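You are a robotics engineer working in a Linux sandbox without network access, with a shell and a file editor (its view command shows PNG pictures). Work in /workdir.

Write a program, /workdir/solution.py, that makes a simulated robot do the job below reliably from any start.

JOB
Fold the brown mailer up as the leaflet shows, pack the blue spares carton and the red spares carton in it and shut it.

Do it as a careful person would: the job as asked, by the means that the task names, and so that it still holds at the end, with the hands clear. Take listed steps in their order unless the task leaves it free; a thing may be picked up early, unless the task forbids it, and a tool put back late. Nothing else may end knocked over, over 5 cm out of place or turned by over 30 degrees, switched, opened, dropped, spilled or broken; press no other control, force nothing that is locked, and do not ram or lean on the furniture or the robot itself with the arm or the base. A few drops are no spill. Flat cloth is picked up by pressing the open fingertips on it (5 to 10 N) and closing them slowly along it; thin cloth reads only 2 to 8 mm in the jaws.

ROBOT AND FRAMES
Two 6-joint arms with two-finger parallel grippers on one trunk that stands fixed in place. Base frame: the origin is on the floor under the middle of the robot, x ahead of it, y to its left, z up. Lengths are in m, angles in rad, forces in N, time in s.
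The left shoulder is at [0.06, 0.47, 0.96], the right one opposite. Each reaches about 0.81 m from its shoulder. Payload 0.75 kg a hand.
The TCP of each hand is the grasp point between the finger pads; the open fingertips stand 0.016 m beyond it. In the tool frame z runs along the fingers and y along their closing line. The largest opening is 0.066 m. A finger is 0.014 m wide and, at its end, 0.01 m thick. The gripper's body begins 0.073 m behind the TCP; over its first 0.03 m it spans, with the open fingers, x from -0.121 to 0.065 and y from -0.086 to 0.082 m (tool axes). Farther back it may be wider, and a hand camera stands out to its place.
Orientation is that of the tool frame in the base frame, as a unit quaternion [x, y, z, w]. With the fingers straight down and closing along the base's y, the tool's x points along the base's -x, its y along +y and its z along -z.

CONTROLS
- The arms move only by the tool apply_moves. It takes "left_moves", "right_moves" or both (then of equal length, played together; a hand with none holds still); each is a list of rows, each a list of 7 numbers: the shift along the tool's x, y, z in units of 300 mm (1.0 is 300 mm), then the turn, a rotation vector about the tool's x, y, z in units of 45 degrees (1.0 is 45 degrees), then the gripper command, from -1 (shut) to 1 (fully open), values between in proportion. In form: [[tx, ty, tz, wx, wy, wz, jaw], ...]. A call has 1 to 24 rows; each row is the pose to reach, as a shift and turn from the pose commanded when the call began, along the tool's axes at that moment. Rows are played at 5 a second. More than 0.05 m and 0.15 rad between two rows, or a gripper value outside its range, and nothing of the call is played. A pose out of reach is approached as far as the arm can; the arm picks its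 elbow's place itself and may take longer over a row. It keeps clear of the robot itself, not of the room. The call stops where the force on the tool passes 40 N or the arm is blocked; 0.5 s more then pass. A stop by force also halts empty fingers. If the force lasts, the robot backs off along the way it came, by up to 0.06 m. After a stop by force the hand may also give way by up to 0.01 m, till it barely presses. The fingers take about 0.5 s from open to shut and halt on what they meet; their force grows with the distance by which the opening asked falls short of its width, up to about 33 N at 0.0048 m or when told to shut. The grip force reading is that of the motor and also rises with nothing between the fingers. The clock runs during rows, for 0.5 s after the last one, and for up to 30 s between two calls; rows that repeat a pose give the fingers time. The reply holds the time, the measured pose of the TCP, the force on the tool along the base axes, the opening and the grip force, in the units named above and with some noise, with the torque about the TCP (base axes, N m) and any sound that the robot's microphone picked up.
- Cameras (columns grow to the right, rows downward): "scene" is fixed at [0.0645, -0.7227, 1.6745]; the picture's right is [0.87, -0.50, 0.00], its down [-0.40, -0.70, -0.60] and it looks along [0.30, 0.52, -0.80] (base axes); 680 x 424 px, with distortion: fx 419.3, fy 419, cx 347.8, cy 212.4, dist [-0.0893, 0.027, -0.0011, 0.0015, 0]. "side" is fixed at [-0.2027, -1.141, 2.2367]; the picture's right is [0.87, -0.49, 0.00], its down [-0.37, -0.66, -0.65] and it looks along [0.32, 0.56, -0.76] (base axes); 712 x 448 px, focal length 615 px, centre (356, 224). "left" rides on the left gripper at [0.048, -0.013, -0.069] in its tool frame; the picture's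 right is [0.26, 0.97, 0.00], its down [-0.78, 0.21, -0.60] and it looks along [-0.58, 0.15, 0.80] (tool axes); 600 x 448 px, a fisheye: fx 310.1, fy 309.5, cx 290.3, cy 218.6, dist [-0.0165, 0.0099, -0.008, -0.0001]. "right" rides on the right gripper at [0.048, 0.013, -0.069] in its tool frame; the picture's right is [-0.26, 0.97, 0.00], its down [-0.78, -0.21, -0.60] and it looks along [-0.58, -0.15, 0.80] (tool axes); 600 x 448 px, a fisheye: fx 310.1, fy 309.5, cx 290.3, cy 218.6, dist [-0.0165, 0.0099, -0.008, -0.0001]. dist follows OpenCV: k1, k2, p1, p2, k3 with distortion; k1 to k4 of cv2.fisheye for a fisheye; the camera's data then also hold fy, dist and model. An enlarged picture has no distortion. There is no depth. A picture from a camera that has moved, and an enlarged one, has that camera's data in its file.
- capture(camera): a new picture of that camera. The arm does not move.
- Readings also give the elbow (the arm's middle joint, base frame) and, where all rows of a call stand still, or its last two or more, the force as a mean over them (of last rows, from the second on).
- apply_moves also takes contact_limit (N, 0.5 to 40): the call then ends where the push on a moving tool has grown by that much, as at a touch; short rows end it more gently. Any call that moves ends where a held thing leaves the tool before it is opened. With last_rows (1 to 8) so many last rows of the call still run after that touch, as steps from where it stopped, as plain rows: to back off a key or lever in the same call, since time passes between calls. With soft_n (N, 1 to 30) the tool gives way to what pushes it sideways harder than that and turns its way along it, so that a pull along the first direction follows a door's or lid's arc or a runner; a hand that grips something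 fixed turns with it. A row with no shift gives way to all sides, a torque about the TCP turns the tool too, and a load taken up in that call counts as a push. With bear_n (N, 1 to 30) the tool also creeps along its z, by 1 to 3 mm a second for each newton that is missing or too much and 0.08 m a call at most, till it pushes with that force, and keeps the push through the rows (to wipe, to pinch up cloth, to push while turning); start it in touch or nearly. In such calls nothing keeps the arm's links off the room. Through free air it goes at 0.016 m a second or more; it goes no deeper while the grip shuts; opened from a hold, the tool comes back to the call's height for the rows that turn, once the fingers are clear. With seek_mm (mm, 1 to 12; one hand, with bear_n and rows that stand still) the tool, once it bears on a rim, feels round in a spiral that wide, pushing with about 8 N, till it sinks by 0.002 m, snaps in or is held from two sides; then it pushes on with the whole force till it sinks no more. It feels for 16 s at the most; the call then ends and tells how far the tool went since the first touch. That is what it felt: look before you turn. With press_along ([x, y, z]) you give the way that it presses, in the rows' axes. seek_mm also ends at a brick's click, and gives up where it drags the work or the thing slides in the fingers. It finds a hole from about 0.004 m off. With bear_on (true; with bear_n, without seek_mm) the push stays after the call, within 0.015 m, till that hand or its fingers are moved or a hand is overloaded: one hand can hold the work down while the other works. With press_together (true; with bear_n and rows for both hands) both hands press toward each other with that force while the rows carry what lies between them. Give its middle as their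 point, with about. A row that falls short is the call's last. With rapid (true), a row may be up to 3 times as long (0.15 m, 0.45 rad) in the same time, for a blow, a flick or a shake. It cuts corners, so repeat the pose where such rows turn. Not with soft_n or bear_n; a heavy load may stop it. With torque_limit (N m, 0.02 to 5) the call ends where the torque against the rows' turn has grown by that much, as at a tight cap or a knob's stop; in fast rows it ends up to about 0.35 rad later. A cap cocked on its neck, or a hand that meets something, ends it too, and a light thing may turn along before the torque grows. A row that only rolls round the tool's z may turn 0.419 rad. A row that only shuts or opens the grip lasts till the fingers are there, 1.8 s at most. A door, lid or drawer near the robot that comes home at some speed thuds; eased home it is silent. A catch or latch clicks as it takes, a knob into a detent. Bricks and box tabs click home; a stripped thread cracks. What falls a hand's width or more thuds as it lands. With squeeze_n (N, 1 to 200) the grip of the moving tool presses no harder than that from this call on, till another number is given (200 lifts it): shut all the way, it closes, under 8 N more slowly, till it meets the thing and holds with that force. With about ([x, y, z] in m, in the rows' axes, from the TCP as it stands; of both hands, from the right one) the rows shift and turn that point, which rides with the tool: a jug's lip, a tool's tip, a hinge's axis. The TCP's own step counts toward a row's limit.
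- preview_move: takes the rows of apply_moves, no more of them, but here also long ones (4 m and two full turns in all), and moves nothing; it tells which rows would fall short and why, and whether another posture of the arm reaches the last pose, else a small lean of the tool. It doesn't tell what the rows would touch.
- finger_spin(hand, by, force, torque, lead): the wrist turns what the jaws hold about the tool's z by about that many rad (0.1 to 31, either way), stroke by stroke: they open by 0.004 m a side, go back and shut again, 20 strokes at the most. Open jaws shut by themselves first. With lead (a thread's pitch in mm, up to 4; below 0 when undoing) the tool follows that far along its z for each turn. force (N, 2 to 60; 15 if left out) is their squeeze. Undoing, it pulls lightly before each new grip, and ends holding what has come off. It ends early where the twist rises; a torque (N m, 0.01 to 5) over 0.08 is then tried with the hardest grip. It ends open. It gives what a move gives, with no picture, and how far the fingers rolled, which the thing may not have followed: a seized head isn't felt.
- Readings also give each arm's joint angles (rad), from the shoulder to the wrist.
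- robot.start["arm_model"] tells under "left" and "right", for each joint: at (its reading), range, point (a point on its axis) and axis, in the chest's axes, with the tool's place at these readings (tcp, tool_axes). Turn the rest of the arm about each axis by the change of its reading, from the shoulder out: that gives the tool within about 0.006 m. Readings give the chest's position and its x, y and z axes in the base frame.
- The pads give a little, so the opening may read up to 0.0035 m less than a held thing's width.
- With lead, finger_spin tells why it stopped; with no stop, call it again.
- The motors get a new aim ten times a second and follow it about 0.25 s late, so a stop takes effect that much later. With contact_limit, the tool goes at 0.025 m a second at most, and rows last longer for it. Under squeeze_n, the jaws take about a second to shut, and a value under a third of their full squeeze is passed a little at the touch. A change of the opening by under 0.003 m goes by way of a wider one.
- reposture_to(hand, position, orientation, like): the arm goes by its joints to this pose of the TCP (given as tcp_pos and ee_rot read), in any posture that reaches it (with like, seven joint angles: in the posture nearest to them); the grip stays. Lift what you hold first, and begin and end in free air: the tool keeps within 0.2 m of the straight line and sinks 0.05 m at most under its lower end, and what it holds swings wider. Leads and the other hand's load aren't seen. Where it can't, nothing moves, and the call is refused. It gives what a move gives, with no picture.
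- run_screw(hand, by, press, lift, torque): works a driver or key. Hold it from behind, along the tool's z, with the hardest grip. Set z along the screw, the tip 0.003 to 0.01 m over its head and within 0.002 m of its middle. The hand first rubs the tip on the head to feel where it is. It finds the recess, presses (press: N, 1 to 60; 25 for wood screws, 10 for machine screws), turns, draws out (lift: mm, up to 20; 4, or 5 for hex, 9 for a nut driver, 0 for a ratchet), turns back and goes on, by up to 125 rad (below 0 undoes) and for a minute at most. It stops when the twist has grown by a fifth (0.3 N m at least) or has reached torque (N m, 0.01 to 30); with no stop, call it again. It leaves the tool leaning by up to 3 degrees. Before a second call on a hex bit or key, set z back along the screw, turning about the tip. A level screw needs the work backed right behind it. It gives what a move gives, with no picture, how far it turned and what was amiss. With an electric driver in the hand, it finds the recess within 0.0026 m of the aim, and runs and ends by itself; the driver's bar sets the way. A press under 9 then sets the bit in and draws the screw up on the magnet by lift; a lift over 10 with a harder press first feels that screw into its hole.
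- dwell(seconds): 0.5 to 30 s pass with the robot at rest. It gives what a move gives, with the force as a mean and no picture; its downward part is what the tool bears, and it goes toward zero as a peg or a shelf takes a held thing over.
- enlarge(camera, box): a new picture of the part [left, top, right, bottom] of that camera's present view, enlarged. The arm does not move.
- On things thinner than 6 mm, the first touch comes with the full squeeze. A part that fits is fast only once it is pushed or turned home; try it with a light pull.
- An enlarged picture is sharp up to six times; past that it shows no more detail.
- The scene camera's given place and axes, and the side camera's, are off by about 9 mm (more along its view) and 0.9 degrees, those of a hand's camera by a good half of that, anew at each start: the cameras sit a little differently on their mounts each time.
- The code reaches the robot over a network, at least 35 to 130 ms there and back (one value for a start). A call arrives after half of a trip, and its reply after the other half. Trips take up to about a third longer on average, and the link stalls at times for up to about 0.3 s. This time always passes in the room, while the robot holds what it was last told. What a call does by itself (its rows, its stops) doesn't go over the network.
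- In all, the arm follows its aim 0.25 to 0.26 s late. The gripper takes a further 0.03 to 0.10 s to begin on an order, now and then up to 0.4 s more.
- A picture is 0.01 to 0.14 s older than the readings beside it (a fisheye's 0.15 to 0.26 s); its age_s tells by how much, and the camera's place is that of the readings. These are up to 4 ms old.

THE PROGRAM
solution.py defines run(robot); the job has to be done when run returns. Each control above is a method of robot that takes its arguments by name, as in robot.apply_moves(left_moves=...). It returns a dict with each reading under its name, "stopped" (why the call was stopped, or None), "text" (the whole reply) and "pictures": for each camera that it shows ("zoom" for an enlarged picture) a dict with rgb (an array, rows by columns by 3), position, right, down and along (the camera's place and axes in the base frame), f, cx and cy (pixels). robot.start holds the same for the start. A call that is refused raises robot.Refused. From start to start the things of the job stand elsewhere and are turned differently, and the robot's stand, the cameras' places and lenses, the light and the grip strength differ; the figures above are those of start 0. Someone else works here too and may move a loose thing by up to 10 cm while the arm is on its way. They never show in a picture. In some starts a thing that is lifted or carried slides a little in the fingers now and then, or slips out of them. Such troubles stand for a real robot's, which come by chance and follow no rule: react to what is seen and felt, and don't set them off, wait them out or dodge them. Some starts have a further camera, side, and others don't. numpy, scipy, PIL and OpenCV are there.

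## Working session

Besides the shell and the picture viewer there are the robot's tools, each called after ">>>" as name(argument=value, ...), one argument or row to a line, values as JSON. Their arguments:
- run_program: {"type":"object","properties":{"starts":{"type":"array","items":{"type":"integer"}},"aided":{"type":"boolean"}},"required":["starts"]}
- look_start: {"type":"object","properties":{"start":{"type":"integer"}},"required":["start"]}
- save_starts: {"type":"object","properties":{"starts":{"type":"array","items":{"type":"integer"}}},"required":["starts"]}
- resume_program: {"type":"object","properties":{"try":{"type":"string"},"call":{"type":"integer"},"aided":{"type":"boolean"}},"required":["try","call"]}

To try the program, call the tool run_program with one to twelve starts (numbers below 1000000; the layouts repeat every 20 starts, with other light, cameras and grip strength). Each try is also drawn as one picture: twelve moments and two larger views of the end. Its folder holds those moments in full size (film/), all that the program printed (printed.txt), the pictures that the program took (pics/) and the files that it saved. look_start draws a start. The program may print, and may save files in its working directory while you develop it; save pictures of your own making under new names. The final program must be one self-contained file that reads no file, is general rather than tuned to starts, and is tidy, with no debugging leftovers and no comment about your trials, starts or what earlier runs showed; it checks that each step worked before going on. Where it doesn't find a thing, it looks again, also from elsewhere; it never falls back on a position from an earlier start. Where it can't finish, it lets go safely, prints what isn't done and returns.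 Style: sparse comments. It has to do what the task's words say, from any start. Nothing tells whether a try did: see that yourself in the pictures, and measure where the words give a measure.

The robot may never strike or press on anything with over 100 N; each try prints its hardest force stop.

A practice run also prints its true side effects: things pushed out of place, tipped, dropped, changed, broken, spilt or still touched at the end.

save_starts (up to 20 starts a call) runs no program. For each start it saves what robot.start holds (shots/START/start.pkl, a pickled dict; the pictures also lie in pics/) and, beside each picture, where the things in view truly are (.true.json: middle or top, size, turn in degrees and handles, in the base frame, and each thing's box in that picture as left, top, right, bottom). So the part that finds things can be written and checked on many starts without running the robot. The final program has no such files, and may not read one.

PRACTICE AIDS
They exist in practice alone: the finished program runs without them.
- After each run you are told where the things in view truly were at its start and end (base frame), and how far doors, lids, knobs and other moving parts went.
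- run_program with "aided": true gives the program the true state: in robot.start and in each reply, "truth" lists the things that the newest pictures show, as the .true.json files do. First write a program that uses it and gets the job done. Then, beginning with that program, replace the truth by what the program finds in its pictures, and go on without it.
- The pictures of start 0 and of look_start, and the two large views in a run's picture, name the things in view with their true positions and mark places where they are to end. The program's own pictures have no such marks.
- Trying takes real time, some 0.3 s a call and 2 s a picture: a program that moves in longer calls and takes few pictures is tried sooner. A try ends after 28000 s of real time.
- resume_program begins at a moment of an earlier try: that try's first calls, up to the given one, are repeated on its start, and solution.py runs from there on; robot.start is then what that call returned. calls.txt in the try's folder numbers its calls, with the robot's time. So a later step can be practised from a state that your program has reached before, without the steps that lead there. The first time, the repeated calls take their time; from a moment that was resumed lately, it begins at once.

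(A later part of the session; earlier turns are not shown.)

```bash
cd /workdir && cat src/c_model.py src/e_job.py
```

```text
# ---------------------------------------------------------------- the mailer's shape

CARD = 0.003


def mirrored(half):
    return half + [(u, -v) for u, v in half[::-1] if v]


def cut_panels():
    """Each panel's name, parent, direction from its crease, the crease's place, and outline."""
    ear = [(55, 90), (106.5, 90), (106, 111.5), (91, 137.5), (59.5, 137.5), (55, 133)]
    notch = [(-98.5, 0), (-99.9, 5.2), (-103.7, 9.1), (-109, 10.5)]
    tuck = [(209.4, 78.2), (240, 78.2), (248, 76.7), (255, 72.2), (259.5, 65.7), (261, 57.8)]
    panels = [
        ('base', None, None, 0, mirrored([(-51.5, 93.3), (51.5, 93.3)])),
        ('front', 'base', (-1, 0), 51.5, mirrored(notch + [(-109, 90.5), (-51.5, 90.5)])),
        ('back', 'base', (1, 0), 51.5, mirrored([(51.5, 90.5), (109.6, 90.5)])),
        ('lid', 'back', (1, 0), 109.6, mirrored([(109.6, 83), (209.4, 83)])),
        ('tuck', 'lid', (1, 0), 209.4, mirrored(tuck))]
    for side in SIDES:
        for name, parent, crease, outline in [
                ('front ear', 'front', 90, [(-u, v) for u, v in ear]),
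                ('back ear', 'back', 90, ear),
                ('outer', 'base', 93.3, [(-53, 93.3), (53, 93.3), (53, 151.1), (-53, 151.1)]),
                ('top', ('outer', side), 151.1, [(-48.5, 151.1), (48.5, 151.1), (48.2, 158), (-48.2, 158)]),
                ('inner', ('top', side), 158, [(-48.2, 158), (48.2, 158), (45.5, 214), (9.5, 214), (7.5, 217.6),
                                               (-7.5, 217.6), (-9.5, 214), (-45.5, 214)]),
                ('wing', 'lid', 82, [(113, 82), (202.8, 82), (186, 131.5), (155, 131.5), (137, 120.5),
                                     (123.5, 108), (116, 96.6)])]:
            panels.append(((name, side), parent, (0, side), crease, [(u, v * side) for u, v in outline]))
    return panels


class Pattern:
    """The flat pattern as a map of panels, with points along every panel's edges and inside it."""

    def __init__(self):
        self.panels = cut_panels()
        self.names = [panel[0] for panel in self.panels]
        self.map = np.full((1200, 1200), -1, np.int16)
        for k, panel in enumerate(self.panels):
            cv2.fillPoly(self.map, [np.round(np.array(panel[4]) * 2 + 600).astype(np.int32)], k)
        points, normals, owners = [], [], []
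        for k, panel in enumerate(self.panels):
            corners = np.array(panel[4], float)
            sense = np.sign(cv2.contourArea(corners.astype(np.float32), True))
            for a, b in zip(corners, np.roll(corners, -1, 0)):
                length = np.linalg.norm(b - a)
                for s in np.linspace(2, length - 2, int(length / 4) + 1) if length > 7 else []:
                    points.append([*(a + (b - a) * s / length) / 1000, 0])
                    normals.append(np.array([b[1] - a[1], a[0] - b[0], 0]) * sense / length)
                    owners.append(k)
        self.points, self.normals, self.owners = np.array(points), np.array(normals), np.array(owners)
        self.cut = self.panel_at(self.points + self.normals * 0.0012) < 0

    def panel_at(self, points):
        index = np.clip(np.round(points[..., :2] * 2000 + 600), 0, 1199).astype(int)
        return self.map[index[..., 1], index[..., 0]]

    def fold(self, base, angles):
        """The poses of all panels, for the base's pose on the table and the creases' angles."""
        poses = {None: base @ pose(p=(0, 0, CARD / 2))}
        for name, parent, way, crease, _ in self.panels:
            poses[name] = poses[parent]
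            if angles.get(name):
                R = turn(np.array([way[1], -way[0], 0]) * np.radians(angles[name]))
                pivot = np.array([*way, 0]) * crease / 1000
                poses[name] = poses[parent] @ pose(R, pivot - R @ pivot)
        return np.array([poses[name] for name in self.names])

    def first_hit(self, poses, eye, points):
        """For rays from the eye through the points: the panel met first, and at what share of the way."""
        R, t = poses[:, :3, :3], poses[:, :3, 3]
        origin = np.einsum('kji,kj->ki', R, eye - t)
        rays = (points - eye) @ R
        share = -origin[:, None, 2] / np.where(np.abs(rays[..., 2]) < 1e-9, 1e-9, rays[..., 2])
        own = self.panel_at(origin[:, None] + rays * share[..., None]) == np.arange(len(poses))[:, None]
        share = np.where(own & (share > 0), share, np.inf)
        return np.where(np.isfinite(share.min(0)), share.argmin(0), -1), share.min(0)

    def edge_places(self, poses, index, faces):
        T = poses[self.owners[index]]
        return np.einsum('nij,nj->ni', T[:, :3, :3], self.points[index] + faces[:, None] * [0, 0, CARD / 2]) + T[:, :3, 3]

    def family(self, name):
        """The numbers of a panel and of all that hang on it."""
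        names = [name]
        for panel in self.panels:
            if panel[1] in names:
                names.append(panel[0])
        return [self.names.index(name) for name in names]

    def visible_edges(self, poses, eye, focal, panels=None):
        """The edge points that show: index, face, whether card lies behind, place, way out, way along."""
        index = np.flatnonzero(np.isin(self.owners, range(len(poses)) if panels is None else panels))
        R = poses[self.owners[index], :3, :3]
        out, up = np.einsum('nij,nj->ni', R, self.normals[index]), R[:, :, 2]
        ray = eye - self.edge_places(poses, index, np.zeros(len(index)))
        distance = np.linalg.norm(ray, axis=1)
        facing, cut = (ray * up).sum(1) / distance, self.cut[index]
        band = cut * (ray * out).sum(1) / distance * CARD * focal / distance
        lying = np.abs(up[:, 2]) > 0.8
        far = (band > 0) & ~lying
        P = self.edge_places(poses, index, np.sign(facing) * np.where(far, -1, 1))
        inside = self.first_hit(poses, eye, P - out * 0.002)[1]
        behind, outside = self.first_hit(poses, eye, P + out * 0.004)
        free = (np.minimum(inside, outside) > 1 - 0.006 / distance) & (np.abs(facing) > 0.15 * lying)
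        on_card = (behind >= 0) & ~(lying & (band > 1.2))
        use = free & ((behind < 0) | np.where(on_card, cut & (outside > 1 + 0.008 / distance), True))
        faces = np.sign(facing) * np.where(far & (on_card | (out[:, 2] > 0.6)), -1, 1)
        P = self.edge_places(poses, index, faces)
        return index[use], faces[use], on_card[use], P[use], unit(out + up * (faces * ~lying * (band <= 0) - np.sign(facing) * far)[:, None])[use], np.cross(up, out)[use]


PATTERN = Pattern()


# ---------------------------------------------------------------- finding the mailer, and the arms' own errors

MIDDLE = 55
TABLE_GUESS = 0.74


class Bench(Hands):
    """Knows where the mailer is and keeps the arms calibrated against it."""

    def __init__(self, robot):
        super().__init__(robot)
        self.table = TABLE_GUESS
        self.place = None
        self.angles = {}
        self.locked = set()
        self.views = []
        self.places = []

    @property
    def base(self):
        return flat_pose(*self.place, self.table)

    def at(self, u, v, z, R, jaw=None, step=30, push=(0, 0, 0)):
        """A waypoint given on the mailer."""
        return Waypoint(self.base @ pose(R, np.array([u, v, z]) / 1000), jaw, step, self.base[:3, :3] @ push)

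    def where(self, side):
        """The fingertips' (u, v, z)."""
        return (inverse(self.base) @ self.arm[side].tip)[:3, 3] * 1000

    def rise(self, side, mm, jaw=None, step=30):
        """A waypoint straight above the hand's present aim."""
        return Waypoint(pose(p=(0, 0, mm / 1000)) @ self.arm[side].aim, jaw, step)

    def capture(self, camera):
        return Sight(self.robot.capture(camera=camera)['pictures'][camera])

    def see(self, side):
        arm = self.arm[side]
        sight = self.capture(arm.name)
        sight.pose = arm.corrected(sight.given, arm.joints) @ nudge(arm.mount)
        return sight

    def observe(self, *sides, unsure={}):
        """Brings the mailer's place and angles up to date; False if the pictures do not show it well."""
        self.sights = [self.see(side) for side in sides]
        shape, share = Shape(self.place, self.table, self.angles, self.locked).follow(self.sights, unsure)
        if share > 0.5:
            self.place, self.angles = shape.place, shape.angles
        return share > 0.5

    def stand_by(self, side, middle, height, facing=0, ahead=0, left=0, out=0.16):
        """A reachable pose on the hand's own side of a place on the table, its camera turned that way."""
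        arm = self.arm[side]
        spot = np.array([np.clip(middle[0] - 0.08, 0.26, 0.36), middle[1] + side * out])
        away = spot - arm.shoulder[:2]
        spot = arm.shoulder[:2] + unit(away) * np.clip(np.linalg.norm(away), 0.3, 0.53)
        heading = np.degrees(np.arctan2(*(middle - spot)[::-1]))
        R = turn([0, 0, np.radians(heading)]) @ stance(facing, ahead, left * side)
        return pose(R, [*spot, self.table + height])

    def find_blank(self):
        sights = [Sight(picture) for picture in self.robot.start['pictures'].values()]
        for side in SIDES:
            self.jump(side, self.stand_by(side, np.array([0.42, 0.05]), 0.27, out=0.2))
        for y in (0.05, 0.25, -0.15, None):
            for sight in sorted(sights, key=lambda s: s.lens.get('model') == 'fisheye'):
                place = seek_blank(sight, self.table, np.radians(np.arange(0, 360, 6)))
                if camera_over_blank(sight, place, self.table):
                    self.place = place
                    return
            if y is not None:
                self.move({s: [Waypoint(self.stand_by(s, np.array([0.42, y]), 0.27, out=0.2), OPEN)] for s in SIDES})
                sights = [self.see(side) for side in SIDES] + [self.capture('scene')]
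        raise Failed('the flat mailer was not found')

    def note_view(self, side):
        """Takes a picture of the flat blank for the calibration."""
        arm, sight = self.arm[side], self.see(side)
        for yaws in (self.place[2] + np.radians([-8, -4, 0, 4, 8]), np.radians(np.arange(0, 360, 6))):
            place = seek_blank(sight, self.table, yaws)
            found = camera_over_blank(sight, place, self.table)
            if found:
                cover = np.linalg.inv(found[1]) * 4 + np.diag([0.0005] * 3 + [0.002] * 3) ** 2
                self.views.append(dict(side=side, joints=arm.joints, given=sight.given, seen=found[0],
                                       weight=np.linalg.inv(np.linalg.cholesky(cover)), epoch=len(self.places) - 1))
                return

    def adjust(self):
        """Fits joint offsets, camera mounts, the table's height and the blank's places to all views."""
        def unpack(x):
            for side, part in zip(SIDES, (x[:12], x[12:24])):
                self.arm[side].offsets, self.arm[side].mount = part[:6], part[6:]
            self.table = TABLE_GUESS + x[24]
            self.places = list(x[25:].reshape(-1, 3))

        def errors():
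            for view in self.views:
                arm = self.arm[view['side']]
                camera = arm.corrected(view['given'], view['joints']) @ nudge(arm.mount)
                yield view['weight'] @ between(flat_pose(*self.places[view['epoch']], self.table) @ view['seen'], camera)

        def misfit(x):
            unpack(x)
            robust = [e / (1 + e @ e / 50) ** 0.4 for e in errors()]
            return np.concatenate(robust + [(x - prior) / spread])

        spread = np.r_[([0.015, 0.015, 0.02, 0.04, 0.04, 0.04] + [0.004] * 3 + [0.007] * 3) * 2, 0.003,
                       [0.3] * (3 * len(self.places))]
        prior = np.r_[np.zeros(25), np.ravel(self.places)]
        start = np.r_[np.ravel([[self.arm[s].offsets, self.arm[s].mount] for s in SIDES]),
                      self.table - TABLE_GUESS, np.ravel(self.places)]
        unpack(least_squares(misfit, start, x_scale=np.minimum(spread, 0.03), max_nfev=25).x)
        self.place = self.places[-1].copy()
        for arm in self.arm.values():
            arm.aim = arm.forward(arm.q + arm.offsets) @ TO_TIP
        return [np.linalg.norm(e) for e in errors()]

    def survey(self, looks):
        """Looks at the flat blank with both hands from several poses; False if the views disagree."""
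        self.places.append(self.place.copy())
        first = len(self.views)
        middle = carry(self.base, [MIDDLE / 1000, 0, 0])[:2]
        for look in looks:
            self.move({side: [Waypoint(self.stand_by(side, middle, *look), OPEN), Waypoint()] for side in SIDES})
            for side in SIDES:
                self.note_view(side)
        errors = self.adjust()
        good = [view for view, e in zip(self.views, errors) if e < 10]
        counts = [sum(view['side'] == side and view['epoch'] == len(self.places) - 1 for view in good) for side in SIDES]
        self.views = good if min(counts) >= 0.7 * len(looks) else self.views[:first]
        return len(self.views) > first

    def calibrate(self):
        looks = [(0.24, 0, -10, 0), (0.16, 45, 0, -15), (0.10, 20, 20, 20), (0.17, -40, 5, 25),
                 (0.11, -25, -22, -5), (0.08, -45, 15, -25), (0.12, 40, -15, 15)]
        for _ in range(3):
            if self.survey(looks):
                return
            sight = self.capture('scene')
            place = seek_blank(sight, self.table, np.radians(np.arange(0, 360, 6)))
            if camera_over_blank(sight, place, self.table):
                self.place = place
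        raise Failed('the hand cameras could not be calibrated on the flat mailer')
```

```bash
cd /workdir && cat src/d_sight.py
```

```text
# ---------------------------------------------------------------- pictures

class Sight:
    """A picture with its camera's pose and the colour measures used on it."""

    def __init__(self, picture):
        self.lens = picture
        self.focal = picture['f']
        axes = Rotation.from_matrix(np.column_stack([picture[k] for k in ('right', 'down', 'along')])).as_matrix()
        self.pose = self.given = pose(axes, picture['position'])
        rgb = cv2.GaussianBlur(picture['rgb'].astype(np.float32), (0, 0), 0.7)
        low, high = rgb.min(2), rgb.max(2)
        pale = (high - low < 0.22 * high) & (high > 70) & (high < 250)
        if pale.sum() > 500:
            white = np.median(rgb[pale & (low >= np.median(low[pale]))], 0)
            rgb *= white.mean() / white
        self.rgb = rgb
        self.light = rgb.mean(2)
        self.brown = rgb[..., 0] - rgb[..., 2]
        self.shade = -np.log(self.light + 10)
        self.card, self.bare = self.kinds()
        dark = ((self.light < 0.36 * np.percentile(self.light, 90)) & (self.brown < 18)).astype(np.uint8)
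        self.blocked = cv2.dilate(cv2.morphologyEx(dark, cv2.MORPH_OPEN, np.ones((9, 9))), np.ones((9, 9)))

    def pixels(self, points, camera=None):
        q = carry(inverse(self.pose if camera is None else camera), points)
        lens = self.lens
        depth = np.maximum(q[..., 2], 1e-6)
        x, y = q[..., 0] / depth, q[..., 1] / depth
        if lens.get('model') == 'fisheye':
            r = np.hypot(q[..., 0], q[..., 1]) + 1e-12
            t = np.minimum(np.arctan2(r, q[..., 2]), 1.4)
            bent = t * np.polyval([*lens['dist'][::-1], 1], t * t)
            x, y = q[..., 0] * bent / r, q[..., 1] * bent / r
        elif lens.get('dist') is not None:
            k1, k2, p1, p2, k3 = lens['dist']
            r2 = np.minimum(x * x + y * y, 2.0)
            gain = np.polyval([k3, k2, k1, 1], r2)
            x, y = x * gain + 2 * p1 * x * y + p2 * (r2 + 2 * x * x), y * gain + p1 * (r2 + 2 * y * y) + 2 * p2 * x * y
        return np.stack([lens['f'] * x + lens['cx'], lens.get('fy', lens['f']) * y + lens['cy']], -1)

    @staticmethod
    def at(image, pixels, beyond=np.nan):
        return map_coordinates(image, [pixels[..., 1], pixels[..., 0]], order=1, cval=beyond, output=np.float32)

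    def kinds(self):
        """Masks of what looks like card and what looks like the bare table."""
        red, green, blue = np.moveaxis(self.rgb, 2, 0)
        tint = self.brown / (self.light + 10)
        card = (tint > 0.2) & (tint < 0.85) & (red - green < 0.62 * self.brown) & (red > green)
        table = (self.rgb.max(2) - self.rgb.min(2) < 0.14 * self.light) & (self.light > 0.45 * np.percentile(self.light, 90))
        return card.astype(np.float32), table.astype(np.float32)

    def edges(self, poses, reach, camera=None, panels=None):
        """Seeks the card's edges within `reach` pixels of where they should be."""
        camera = self.pose if camera is None else camera
        seen = PATTERN.visible_edges(poses, camera[:3, 3], self.focal, panels)
        keep = self.at(self.blocked, self.pixels(seen[3], camera), 1) < 0.01
        index, faces, on_card, P, out, along = (a[keep] for a in seen)
        spot = self.pixels(P, camera)
        along = unit(self.pixels(P + along * 0.0005, camera) - spot + 1e-9)
        normal = along[:, ::-1] * [-1, 1]
        normal *= np.sign((normal * (self.pixels(P + out * 0.0005, camera) - spot)).sum(1))[:, None]
        steps = np.arange(-reach - 1.5, reach + 1.6, 0.5)
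        line = spot[:, None] + normal[:, None] * steps[:, None]
        profile = np.zeros(line.shape[:2])
        for image, chosen, wide in ((self.brown, ~on_card, 1), (self.shade, on_card, 2)):
            profile[chosen] = np.mean([self.at(image, line[chosen] + along[chosen, None] * k) for k in (-wide, 0, wide)], 0)
        on_card = on_card[:, None]
        fall = (profile[:, :-6] - profile[:, 6:]) / np.where(on_card, 1.3, np.abs(profile[:, :-6]) + 25)
        slope = profile[:, 1:-5] - profile[:, 5:-1]
        clear = self.at(self.blocked, line[:, 3:-3], 1) < 0.01
        slope, fall = np.nan_to_num(slope) * clear, np.nan_to_num(fall) * clear
        best = np.clip((slope * (1 - 0.4 * (steps[3:-3] / reach) ** 2)).argmax(1), 1, slope.shape[1] - 2)
        n = np.arange(len(best))
        a, b, c = slope[n, best - 1], slope[n, best], slope[n, best + 1]
        shift = steps[best + 3] + 0.5 * np.clip(0.5 * (a - c) / np.minimum(a - 2 * b + c, -1e-6), -1, 1)
        return dict(index=index, faces=faces, found=spot + normal * shift[:, None], normal=normal, shift=shift,
                    clear=fall[n, best] > np.where(on_card[:, 0], 0.12, 0.22), bare=self.at(self.bare, spot - 6 * normal, 0))

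    def misfit(self, edges, poses, camera=None):
        spots = self.pixels(PATTERN.edge_places(poses, edges['index'], edges['faces']), camera)
        return ((spots - edges['found']) * edges['normal']).sum(1)[edges['clear']]


def refine(sights, build, spread, reaches, panels=None):
    """Fits parameters, each 0 +- its spread, to the card's edges; build gives the panels' and cameras' poses."""
    x, spread = np.zeros(len(spread)), np.asarray(spread, float)
    for reach in reaches:
        poses, cameras = build(x * spread)
        edges = [s.edges(poses, reach, c, panels) for s, c in zip(sights, cameras)]

        def misfit(y):
            poses, cameras = build(y * spread)
            return np.concatenate([s.misfit(e, poses, c) for s, e, c in zip(sights, edges, cameras)])

        r = misfit(x)
        J = np.column_stack([(misfit(x + d * 0.01) - r) * 100 for d in np.eye(len(x))])
        step = np.zeros(len(x))
        for scale in np.geomspace(reach / 2, max(0.6, reach / 8), 5):
            weight = 0.5 / (1 + ((r + J @ step) / scale) ** 2) / max(1.0, reach / 6)
            information = J.T @ (J * weight[:, None]) + np.eye(len(x))
            step = -np.linalg.solve(information, J.T @ (weight * r) + x)
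        x = x + step
    return x * spread, information / np.outer(spread, spread)


def agreement(sight, poses, camera=None, panels=None):
    """How many of the edge points that should show lie on an edge, and how many should show."""
    edges = sight.edges(poses, 3, camera, panels)
    return int((edges['clear'] & (np.abs(edges['shift']) < 1.8)).sum()), len(edges['index'])


def evidence(sights, poses, panels=None):
    """Grows with the edges found where these poses put them, and falls with those that are missing."""
    found = [sight.edges(poses, 3, None, panels) for sight in sights]
    return sum((e['clear'] * (1 - (e['shift'] / 4.5) ** 2) - 0.4 - e['bare']).sum() for e in found)


def seek_blank(sight, table, yaws):
    """The flat blank's rough (x, y, yaw) as this picture alone has it."""
    cell = 0.004
    xs, ys = np.arange(-0.15, 1.05, cell), np.arange(-0.7, 0.8, cell)
    grid = np.stack([*np.meshgrid(xs, ys), np.full((len(ys), len(xs)), table)], -1)
    card, bare = (sight.at(mask, sight.pixels(grid), 0) for mask in (sight.card, sight.bare))
    span = np.arange(-75, 76) * cell
    patch = np.stack([*np.meshgrid(span, span), np.zeros((151, 151))], -1)
    best = (-np.inf, None)
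    for yaw in yaws:
        inside = (PATTERN.panel_at(patch @ turn([0, 0, yaw])) >= 0).astype(np.float32)
        ring = cv2.dilate(inside, np.ones((11, 11))) - inside
        score = (cv2.matchTemplate(card, 0.5 * inside - 0.3 * ring, cv2.TM_CCORR)
                 + cv2.matchTemplate(bare, ring - inside, cv2.TM_CCORR))
        _, top, _, (i, j) = cv2.minMaxLoc(score)
        if top > best[0]:
            best = (top, np.array([xs[i + 75], ys[j + 75], yaw]))
    return best[1]


def camera_over_blank(sight, place, table):
    """The camera's pose in the flat blank's frame and how sure that is, or None."""
    base = flat_pose(*place, table)
    poses = PATTERN.fold(base, {})
    six, information = refine([sight], lambda six: (poses, [sight.pose @ nudge(six)]),
                              [0.02] * 3 + [0.08] * 3, (24, 20, 16, 12, 8, 5, 3, 3))
    camera = sight.pose @ nudge(six)
    good, count = agreement(sight, poses, camera)
    if good < 110 or good < 0.55 * count:
        return None
    return inverse(base) @ camera, information


class Shape:
    """The mailer's place on the table and its creases' angles."""

    def __init__(self, place, table, angles, locked=()):
        self.place, self.table, self.angles, self.locked = np.array(place, float), table, dict(angles), locked

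    def poses(self, shift=(0, 0, 0), angles=()):
        return PATTERN.fold(flat_pose(*(self.place + shift), self.table), {**self.angles, **dict(angles)})

    def settle(self, sights, spreads, reaches, panels=None):
        """Fits the place, and the creases named in spreads."""
        def bent(x):
            return {name: self.angles[name] + more for name, more in zip(spreads, x[3:])}

        x, _ = refine(sights, lambda x: (self.poses(x[:3], bent(x)), [None] * len(sights)),
                      [0.01, 0.01, 0.08, *spreads.values()], reaches, panels)
        self.place, self.angles = self.place + x[:3], {**self.angles, **bent(x)}

    def scan(self, sights, name, low, high):
        """Tries a crease at all angles in a range."""
        family = PATTERN.family(name)
        reach = np.ptp(PATTERN.points[np.isin(PATTERN.owners, family)] @ [*PATTERN.panels[family[0]][2], 0])
        tried = np.arange(low, high, max(0.17 / reach, 1.3))
        scores = [evidence(sights, self.poses(angles={name: angle}), family) for angle in tried]
        self.angles[name] = float(tried[np.argmax(scores - 2 * ((tried - tried.mean()) / (high - low)) ** 2)])

    def rough_places(self, sights):
        """The places nearby where the mailer, folded as it is, would cover the most card."""
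        flat = np.mgrid[-0.11:0.262:0.016, -0.216:0.22:0.016, 0:1].reshape(3, -1).T
        owners = PATTERN.panel_at(flat)
        T = PATTERN.fold(np.eye(4), self.angles)[owners[owners >= 0]]
        skin = np.einsum('nij,nj->ni', T[:, :3, :3], flat[owners >= 0]) + T[:, :3, 3]
        shifts = np.mgrid[-0.12:0.121:0.008, -0.12:0.121:0.008, 0:1].reshape(3, -1).T
        found = []
        for yaw in self.place[2] + np.radians(np.arange(-36, 37, 4)):
            points = carry(flat_pose(*self.place[:2], yaw, self.table), skin) + shifts[:, None]
            score = sum(s.at(s.card - 2 * s.bare, s.pixels(points), 0).sum(1) for s in sights)
            found.append((score.max(), *(self.place[:2] + shifts[score.argmax(), :2]), yaw))
        return [np.array(place[1:]) for place in sorted(found, reverse=True)[:3]]

    def fit(self, sights, unsure):
        """Fits all that is bent; unsure gives ranges for creases that may have gone far. Gives the share of edges found."""
        loose = {k for name in unsure for k in PATTERN.family(name)}
        firm = sorted(set(range(len(PATTERN.names))) - loose)
        self.settle(sights, {}, (20, 12, 6), firm)
        for name, span in unsure.items():
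            self.scan(sights, name, *span)
        self.settle(sights, {name: 5 for name in self.angles if name not in self.locked}, (12, 8, 5, 3))
        good, count = np.sum([agreement(sight, self.poses()) for sight in sights], 0)
        return good / max(count, 120)

    def follow(self, sights, unsure):
        """The shape that fits these pictures, and how well; sought farther off if the mailer has been moved."""
        shapes = [Shape(self.place, self.table, self.angles, self.locked)]
        shares = [shapes[0].fit(sights, unsure)]
        if shares[0] < 0.6:
            shapes += [Shape(place, self.table, self.angles, self.locked) for place in self.rough_places(sights)]
            shares += [shape.fit(sights, unsure) for shape in shapes[1:]]
        return shapes[np.argmax(shares)], max(shares)
```

```bash
cd /workdir && cat dev/h.py dev/f.py dev/x8.py dev/x7.py dev/x5.py dev/x2.py dev/mk.sh dev/l.sh dev/dry.py dev/m.py
```

```text
# ---- dev harness
import pickle, time as _time
LOG=open('log.txt','a')
def log(*a):
    f=lambda x: np.round(x,1).tolist() if isinstance(x,np.ndarray) else (round(float(x),2) if isinstance(x,(float,np.floating)) else x)
    print(*[f(x) for x in a],file=LOG,flush=True)
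SHORT={'front wall':'F','back wall':'B','lid':'Lid','tuck flap':'T','lid tuck':'T','left':'l','right':'r','front ear':'FE','back ear':'BE','outer wall':'O','wall top':'Tp','inner wall':'I','lid wing':'W'}
def short(n):
    n=n.replace('brown mailer ','')
    for k in sorted(SHORT,key=len,reverse=True): n=n.replace(k,SHORT[k])
    return n.replace(' ','')
class Spy:
    def __init__(s,robot): s.r=robot; s.start=robot.start; s.Refused=robot.Refused; s.n=0; s.truth={}; s.pics=[]; s.t=0; s.tt=-1; s.moved=True
    def __getattr__(s,name):
        def call(**kw):
            s.n+=1; r=getattr(s.r,name)(**kw); s.t=r.get('time',s.t)
            if r.get('truth'):
                if s.t!=s.tt and name in('capture','enlarge') and s.moved: s.truth={}; s.moved=False
                if name in('capture','enlarge'): s.truth.update({short(t['name']):t for t in r['truth']})
                else: s.truth={short(t['name']):t for t in r['truth']}; s.moved=True
            if name in('apply_moves','reposture_to'):
                extra=[l for l in r['text'].split('\n') if not l.startswith(('stops so far','time','left_','right_','chest','left joints','right joints'))]
                if extra: log('   TEXT',s.n,' | '.join(extra)[:300])
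            return r
        return call
def tstr(job):
    T=job.robot.truth; m=T.get('brownmailer')
    out=' '.join('%s=%d'%(k,round(t['now'])) for k,t in sorted(T.items()) if 'now' in t and abs(t['now'])>1.5)
    if m and job.place is not None:
        out+='  | box err %.0f %.0f %.1f tilt %s'%(*((np.array(m['centre'][:2])-job.place[:2])*1000),np.degrees(wrap(np.radians(m['yaw']+90)-job.place[2])),m['tilt'])
    return out
def watch(job,name,at=None,size=0.5,cam='scene'):
    at=getattr(job,'focus',(30,0,50)) if at is None else at; size=getattr(job,'size',size)
    S=job.cams[cam]; P=carry(job.base,np.array(at)/1000); uv=S.pixels(P); w=size*S.focal/np.linalg.norm(P-S.pose[:3,3])/2
    Hh,W=S.light.shape
    p=job.robot.enlarge(camera=cam,box=[int(b) for b in (max(0,uv[0]-w),max(0,uv[1]-w*.62),min(W,uv[0]+w),min(Hh,uv[1]+w*.62))])['pictures']['zoom']
    cv2.imwrite(name+'.png',p['rgb'][:,:,::-1]); job.lastpic=name
def hand(job,side,name):
    S=job.see(side); cv2.imwrite(name+'.png',S.lens['rgb'][:,:,::-1]); pickle.dump((S.lens,S.pose,job.robot.truth,job.place,job.table),open(name+'.pkl','wb')); log('##',name,job.robot.n,tstr(job)); return S
def st(job,side,tag=''):
    a=job.arm[side]; B=job.base[:3,:3]
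    log('  ',tag,a.name[0],'tip',job.where(side),'err',B.T@(a.tip-a.aim)[:3,3]*1000,'F',B.T@a.force,'w',a.width*1000,'q',np.degrees(a.joints).round().astype(int).tolist())
def sa(job,side,tag=''):
    a=job.arm[side]; B=job.base[:3,:3]
    log('  ',job.__dict__.pop('lastpic',''),tag,a.name[0],job.where(side),'e',B.T@(a.tip-a.aim)[:3,3]*1000,'w',a.width*1000,'g',job.reply.get(a.name+'_finger_force'),tstr(job))
def snap(job):
    m=job.robot.truth.get('brownmailer')
    if m: job.place=np.array([*m['centre'][:2],np.radians(m['yaw']+90)])
def save(job,name):
    d={k:v for k,v in job.__dict__.items() if k not in('robot','arm','cams')}; d['way_out']={s:[tuple(p) for p in w] for s,w in job.way_out.items()}
    pickle.dump((d,{s:a.__dict__ for s,a in job.arm.items()},{k:c.lens for k,c in job.cams.items()},job.robot.n),open('ck_'+name+'.pkl','wb')); log('CHECKPOINT',name,'call',job.robot.n,'t',job.robot.t)
def begin(robot,cls):
    job=cls(Spy(robot)); job.cams={k:Sight(p) for k,p in robot.start['pictures'].items()}; return job
def load(robot,cls,run,name):
    import glob
    d,arms,cams,n=pickle.load(open(glob.glob('/workdir/runs/%s*/ck_%s.pkl'%(run,name))[0],'rb'))
    job=cls.__new__(cls); job.__dict__.update(d); job.robot=Spy(robot); job.robot.n=n; job.arm={}
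    for s,a in arms.items(): job.arm[s]=Arm.__new__(Arm); job.arm[s].push=np.zeros(3); job.arm[s].astray=False; job.arm[s].__dict__.update(a)
    job.way_out={s:[Waypoint(*p) for p in w] for s,w in d.get('way_out',{1:[],-1:[]}).items()}
    job.cams={k:Sight(p) for k,p in cams.items()}; return job
KEYS={'F':'front','B':'back','Lid':'lid','T':'tuck'}
for _s,_c in((LEFT,'l'),(RIGHT,'r')):
    for _k,_n in dict(FE='front ear',BE='back ear',O='outer',Tp='top',I='inner',W='wing').items(): KEYS[_c+_k]=(_n,_s)
def tang(job):
    for k,t in job.robot.truth.items():
        if k in KEYS: job.angles[KEYS[k]]=t['now']
def loc(job,name,*sides):
    S=[]
    for s in sides:
        S.append(job.see(s)); tang(job); cv2.imwrite(name+NAME[s][0]+'.png',S[-1].lens['rgb'][:,:,::-1])
    pickle.dump(([(x.lens,x.pose) for x in S],dict(job.angles),job.place,job.table,job.robot.truth),open(name+'.pkl','wb'))
    free=[n for n in ('back',) if job.angles.get(n,0)>5 and 'B' not in job.robot.truth]; best=None
    for b in ((0,-12,12) if free else (0,)):
        A=lambda x:{**job.angles,**{n:job.angles[n]+b+a for n,a in zip(free,x[3:])}}
        build=lambda x:(PATTERN.fold(flat_pose(*(job.place+x[:3]),job.table),A(x)),[None]*len(S))
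        d,_=refine(S,build,[.01,.01,.08]+[8]*len(free),(20,12,8,5,3)); g=[agreement(x,build(d)[0]) for x in S]
        if best is None or sum(a for a,_ in g)>best[0]: best=(sum(a for a,_ in g),d,A(d),g)
    _,d,job.angles,g=best; d=d[:3]; job.place=job.place+d
    log('##',name,job.robot.n,'moved',d*[1000,1000,57.3],g,'back',job.angles.get('back',0.),tstr(job))
DRY=False
def look(j,name,*sides):
    loc(j,name,*sides)
def chain(B,L,T,r=209.5):
    p=np.array([51.5,1.5]); a=0
    for ang,ln in ((B,58.1),(L,99.8),(T,51.6)):
        a+=ang; d=min(ln,r); p=p+d*np.array([cosd(a),sind(a)]); r-=d
        if r<=0: break
    return p,a
def touch(j,P,n,R,force=0,step=30,jaw=None):
    n=np.array(n,float); k=R.T@n
    tip=np.array(P)+1.5*n+R@np.array([7*np.tanh(k[0]*6),9*np.tanh(k[1]*6),0])
    return j.at(*tip,R,jaw,step,-force*n)
def run_way(j,side,way,n=4,tag=''):
    for k in range(0,len(way),n):
        j.move({side:way[k:k+n]}); sa(j,side,tag)
def sweep(*a): pass
INV={v:k for k,v in KEYS.items()}
class Dev(Folder):
    k=0
    def trace(j,side,tag,pic=False):
        if pic: j.k+=1; watch(j,'w%02d'%j.k,size=.42)
        sa(j,side,tag)
    def observe(j,*sides,unsure={}):
        if DRY:
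            for n,(a,b) in unsure.items(): j.angles[n]=j.fakes.get(n,(a+b)/2)
            return True
        j.k+=1; watch(j,'w%02d'%j.k,size=.42); before=(dict(j.angles),j.place)
        ok=super().observe(*sides,unsure=unsure); name='o%02d'%j.k; T=j.robot.truth
        for s,x in zip(sides,j.sights): cv2.imwrite(name+NAME[s][0]+'.png',x.lens['rgb'][:,:,::-1])
        pickle.dump(([(x.lens,x.pose) for x in j.sights],before[0],before[1],j.table,T,unsure),open(name+'.pkl','wb')); del j.sights
        log('##',name,j.robot.n,'OK' if ok else 'BAD','moved',(j.place-before[1])*[1000,1000,57.3],' '.join('%s=%d%s'%(INV[n],round(a),'(%d)'%T[INV[n]]['now'] if INV[n] in T and abs(T[INV[n]]['now']-a)>2.5 else '') for n,a in sorted(j.angles.items(),key=lambda x:INV[x[0]]) if abs(a)>1.5 or abs(T.get(INV[n],{'now':0})['now'])>2.5))
        return ok
def dev(robot,run,name):
    j=load(robot,Dev,run,name); j.fakes={}; j.locked=getattr(j,'locked',set())
    if not hasattr(j,'way_out'): j.way_out={s:[] for s in SIDES}
    return j
def fake(j,**k):
    for a,b in k.items(): j.fakes[KEYS[a]]=b
def locked(j,s): j.angles.update({('outer',s):89.5,('top',s):81.5,('inner',s):98,('front ear',s):89.5,('back ear',s):89.5}); j.locked|={(n,s) for n in('outer','top','inner','front ear','back ear')}
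def run(robot):
    j=dev(robot,'054','right'); locked(j,RIGHT); fake(j,lO=18,lW=103,rW=103)
    j.move({RIGHT:j.hold_base(RIGHT)}); j.observe(LEFT); j.focus=(0,30,60); j.size=.4
    j.angles.update({('top',LEFT):0,('inner',LEFT):0})
    for k in range(3):
        j.lift_side(LEFT); j.go_home(LEFT); j.observe(LEFT,unsure={('outer',LEFT):(0,45)})
        if j.angle(('outer',LEFT))>10: break
    else: return
    j.roll_side(LEFT); j.angles.update({('outer',LEFT):90,('top',LEFT):70,('inner',LEFT):15}); j.go_home(RIGHT)
    j.pinch_side(LEFT); locked(j,LEFT); j.go_home(LEFT); j.observe(*SIDES); save(j,'box'); j.focus=(0,0,100)
    j.move({RIGHT:j.hold_front(RIGHT)}); j.observe(LEFT)
    j.fold_wing(LEFT); j.move({LEFT:[Waypoint()]*15+j.free_wing(LEFT,j.angle('back','lid').sum())}); j.angles[('wing',LEFT)]=100; j.go_home(LEFT,RIGHT); j.observe(*SIDES,unsure={('wing',LEFT):(0,125)})
    save(j,'wing')
    j.move({LEFT:j.hold_front(LEFT)}); j.observe(RIGHT)
    j.fold_wing(RIGHT); j.angles[('wing',RIGHT)]=176; j.go_home(LEFT); save(j,'clamp')
    j.tilt_lid(RIGHT,125); j.observe(LEFT); save(j,'tilt')
    j.fold_tuck(LEFT,112); save(j,'tuck')
    j.move({RIGHT:j.free_wing(RIGHT,j.angle('back','lid').sum())}); j.angles[('wing',RIGHT)]=100; j.go_home(RIGHT); j.trace(LEFT,'free',True)
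    j.shut_lid(LEFT); j.angles.update(lid=93,tuck=88); j.go_home(LEFT); j.observe(*SIDES)
def run(robot):
    j=dev(robot,'053','over'); j.angles.update({('outer',RIGHT):90,('top',RIGHT):70,('inner',RIGHT):15})
    j.pinch_side(RIGHT); j.go_home(RIGHT); j.angles.update({('outer',RIGHT):90,('top',RIGHT):90,('inner',RIGHT):90}); j.observe(*SIDES); save(j,'right')
def run(robot):
    j=dev(robot,'050','work'); j.angles={k:v for k,v in j.angles.items() if abs(v)>3}; j.angles.update(lid=3,tuck=1); j.observe(*SIDES,unsure={'back':(65,95)})
    fake(j,lFE=88,lBE=88,rFE=88,rBE=88,B=87,F=87,rO=18)
    for side in SIDES:
        j.move({-side:j.hold_side(-side)})
        for wall in ('back','front'):
            for k in range(2):
                j.fold_ear(wall,side,158,3*(not DRY)); j.go_home(side); j.observe(side,unsure={wall:(60,95),(wall+' ear',side):(-15,115)})
                if j.angle((wall+' ear',side))>78: break
            else: return
        if side==RIGHT:
            for wall in('back','front'):
                j.right_wall(wall,side); j.go_home(side);  j.observe(side,unsure={wall:(60,95)})
        j.go_home(-side)
    j.observe(*SIDES); save(j,'up')
    j.move({LEFT:j.hold_base(LEFT)}); j.observe(RIGHT); save(j,'held'); j.focus=(0,-90,40); j.size=.3
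    j.lift_side(RIGHT); j.go_home(RIGHT); j.angles.update({('top',RIGHT):4,('inner',RIGHT):1}); j.observe(RIGHT,unsure={('outer',RIGHT):(0,45)}); save(j,'lifted')
    if j.angle(('outer',RIGHT))<10: return
    j.roll_side(RIGHT); j.go_home(LEFT); save(j,'over'); j.angles.update({('outer',RIGHT):90,('top',RIGHT):70,('inner',RIGHT):15})
    j.pinch_side(RIGHT); j.go_home(RIGHT); j.angles.update({('outer',RIGHT):90,('top',RIGHT):90,('inner',RIGHT):90}); j.observe(*SIDES); save(j,'right')
def run(robot):
    j=dev(robot,'046','lift')
    j.drag(np.array([.385,.125,np.radians(20)])); j.observe(*SIDES)
    j.move({LEFT:j.press(LEFT,32,0,stance(90,-8,-22),22)}); j.observe(RIGHT); save(j,'held'); sweep(j,LEFT,'F',0,142)
    for k in range(3):
        j.lift_front(); j.go_home(RIGHT); fake(j,F=30); j.observe(RIGHT)
        if j.angle('front')>18: break
    else: return
    j.fold_front(146,8*(not DRY)); j.go_home(RIGHT); fake(j,F=80); j.observe(RIGHT)
    j.move({RIGHT:j.hold_side(RIGHT),LEFT:j.leave(LEFT)}); j.observe(LEFT); save(j,'front'); sweep(j,RIGHT,'B',0,142)
    j.fold_back(146); j.go_home(LEFT,RIGHT); j.angles['back']=70; j.observe(*SIDES); save(j,'back')
    j.drag(WORK_PLACE); j.observe(*SIDES); save(j,'work')
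#!/bin/bash
cd /workdir; cat src/[a-y]_*.py dev/h.py dev/f.py dev/$1.py > solution.py; python3 -c "import ast;ast.parse(open('solution.py').read())"; date
#!/bin/bash
d=$(ls -d /workdir/runs/* | tail -1); echo $d; cat $d/log.txt | cut -c1-${1:-220}; tail -5 $d/printed.txt
"""dry run of solution.py: reach, wrist posture, clearances. usage: dry.py [x y yaw]"""
import os,sys,pickle; os.chdir('/workdir/v')
exec(open('/workdir/solution.py').read()); exec(open('/workdir/dev/grip.py').read())
DRY=True
_g=np.mgrid[-110:262:4,-218:219:4].reshape(2,-1).T/1000; _g=np.column_stack([_g,np.zeros(len(_g))]); _o=PATTERN.panel_at(_g)
CP=np.vstack([_g[_o>=0],PATTERN.points]); CO=np.r_[_o[_o>=0],PATTERN.owners]
def boxdist(P,b):
    lo=np.array(b[0::2]); hi=np.array(b[1::2]); d=np.maximum(lo-P,P-hi)
    return np.where((d<0).all(1),d.max(1),np.linalg.norm(np.maximum(d,0),axis=1))
def boxpts(b,n=5): return np.stack(np.meshgrid(*[np.linspace(b[2*k],b[2*k+1],max(2,int((b[2*k+1]-b[2*k])/12)+2)) for k in range(3)]),-1).reshape(-1,3)
def parts(jaw): return {**BODY,**fingers((jaw+1)*33)}
def nm(n): return n if isinstance(n,str) else NAME[n[1]][0]+'.'+n[0]
def card_gap(j,T,jaw,angles=None,which=None):
    poses=PATTERN.fold(j.base,j.angles if angles is None else angles); M=poses[CO]; P=np.einsum('nij,nj->ni',M[:,:3,:3],CP)+M[:,:3,3]
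    Q=carry(inverse(T),P)*1000; out=[]
    for n,b in parts(jaw).items():
        if which and not which(n): continue
        d=boxdist(Q,b); k=d.argmin(); out.append((round(d[k]-1.5),n,nm(PATTERN.names[CO[k]])))
    return min(out)
def hand_gap(Ta,ja,Tb,jb):
    P=np.vstack([boxpts(b) for b in parts(ja).values()]); Q=carry(inverse(Tb)@Ta,P/1000)*1000
    return min((round(boxdist(Q,b).min()),n) for n,b in parts(jb).items())
def play(j,rows,**o):
    n=max(len(r) for r in rows.values()); hh=(999,); rep={}
    for k in range(n):
        cur={s:(j.arm[s].trace[min(k,len(j.arm[s].trace)-1)] if s in rows and j.arm[s].trace else (j.arm[s].q,j.arm[s].jaw)) for s in SIDES}
        T={s:j.arm[s].forward(cur[s][0]+j.arm[s].offsets) for s in SIDES}
        hh=min(hh,hand_gap(T[LEFT],cur[LEFT][1],T[RIGHT],cur[RIGHT][1]))
        for s in rows:
            P=carry(T[s],np.vstack([boxpts(b) for b in BODY.values()])/1000)
            rep.setdefault(s,[]).append((cur[s][0],card_gap(j,T[s],cur[s][1],which=lambda n:n in BODY),card_gap(j,T[s],cur[s][1],which=lambda n:n not in BODY),P[:,2].min()-j.table,np.min(P[P[:,2]<.85,0],initial=.99)))
    txt=''
    for s,r in rep.items():
        Q=np.degrees([x[0] for x in r]); a=j.arm[s]
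        txt+=' | %s ->%s q3>%d q4 %d..%d q5>%d q6 %d..%d body%s fing%s z%d x%.2f'%(NAME[s][0],((inverse(j.base)@a.aim)[:3,3]*1000).round().astype(int).tolist(),Q[:,2].min(),Q[:,3].min(),Q[:,3].max(),np.abs(Q[:,4]).min(),Q[:,5].min(),Q[:,5].max(),min(x[1] for x in r),min(x[2] for x in r),min(x[3] for x in r)*1000,min(x[4] for x in r))
        a.sent=rows[s][-1][0] if rows[s][-1] else a.sent; a.joints=a.q.copy(); a.reading=a.forward(a.q); a.width=(a.jaw+1)*.033; a.trace=[]
    print('%2d hh%d'%(n,hh[0])+txt.replace("'",'').replace(', ',',')); j.reply={'stopped':None,'text':''}; return True
_rows=Arm.rows; _cmd=Arm.command
def command(a,q):
    a.trace=getattr(a,'trace',[])+[(q,a.jaw)]; return _cmd(a,q)
Arm.command=command; Arm.trace=[]; Hands.play=play; Hands.settle=lambda *a,**k:None
def jump(j,side,tip,like=None):
    a=j.arm[side]; q0=a.q; q,m=a.solve(tip,a.q if like is None else like); assert m<.002,'jump out of reach'
    for k in range(1,11): a.command(q0+(q-q0)*k/10)
    a.aim=tip; print('J',end=''); play(j,{side:[0]*10})
Hands.jump=jump
def sweep(j,side,key,lo,hi):
    a=j.arm[side]; T=a.forward(a.q+a.offsets)
    print('   sweep',NAME[side],key,min((card_gap(j,T,a.jaw,{**j.angles,KEYS[key]:x},lambda n:n in BODY),x) for x in range(lo,hi+1,4)),min((card_gap(j,T,a.jaw,{**j.angles,KEYS[key]:x},lambda n:n not in BODY and not n.endswith('0')),x) for x in range(lo,hi+1,4)))
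def _no(*a,**k): pass
watch=hand=st=sa=save=loc=snap=_no
log=lambda *a:print('   #',*a)
_load=load
def load(robot,cls,run,name):
    j=_load(robot,cls,run,name)
    if len(sys.argv)>3: j.place=np.array([float(sys.argv[1]),float(sys.argv[2]),np.radians(float(sys.argv[3]))])
    return j
class Fake:
    start=pickle.load(open('/workdir/shots/19/start.pkl','rb')); Refused=Exception
if __name__=='__main__': run(Fake())
import sys,glob,os; sys.path.insert(0,'/workdir/dev')
from mont import *
# usage: m.py run cols scale names...
run=sys.argv[1]
d=sorted(glob.glob('/workdir/runs/*'))[-1] if run=='-' else sorted(glob.glob('/workdir/runs/%s*'%run))[0]
cols=int(sys.argv[2]); sc=float(sys.argv[3]); ims=[]
for n in sys.argv[4:]:
    for f in sorted(glob.glob(d+'/'+n+'.png')):
        im=cv2.imread(f); im=cv2.resize(im,None,fx=sc,fy=sc,interpolation=cv2.INTER_AREA)
        cv2.putText(im,os.path.basename(f)[:-4],(4,16),0,0.55,(0,0,255),2); ims.append(im)
cv2.imwrite('/workdir/v/m.png',mont(ims,cols)); print(d,len(ims))
```

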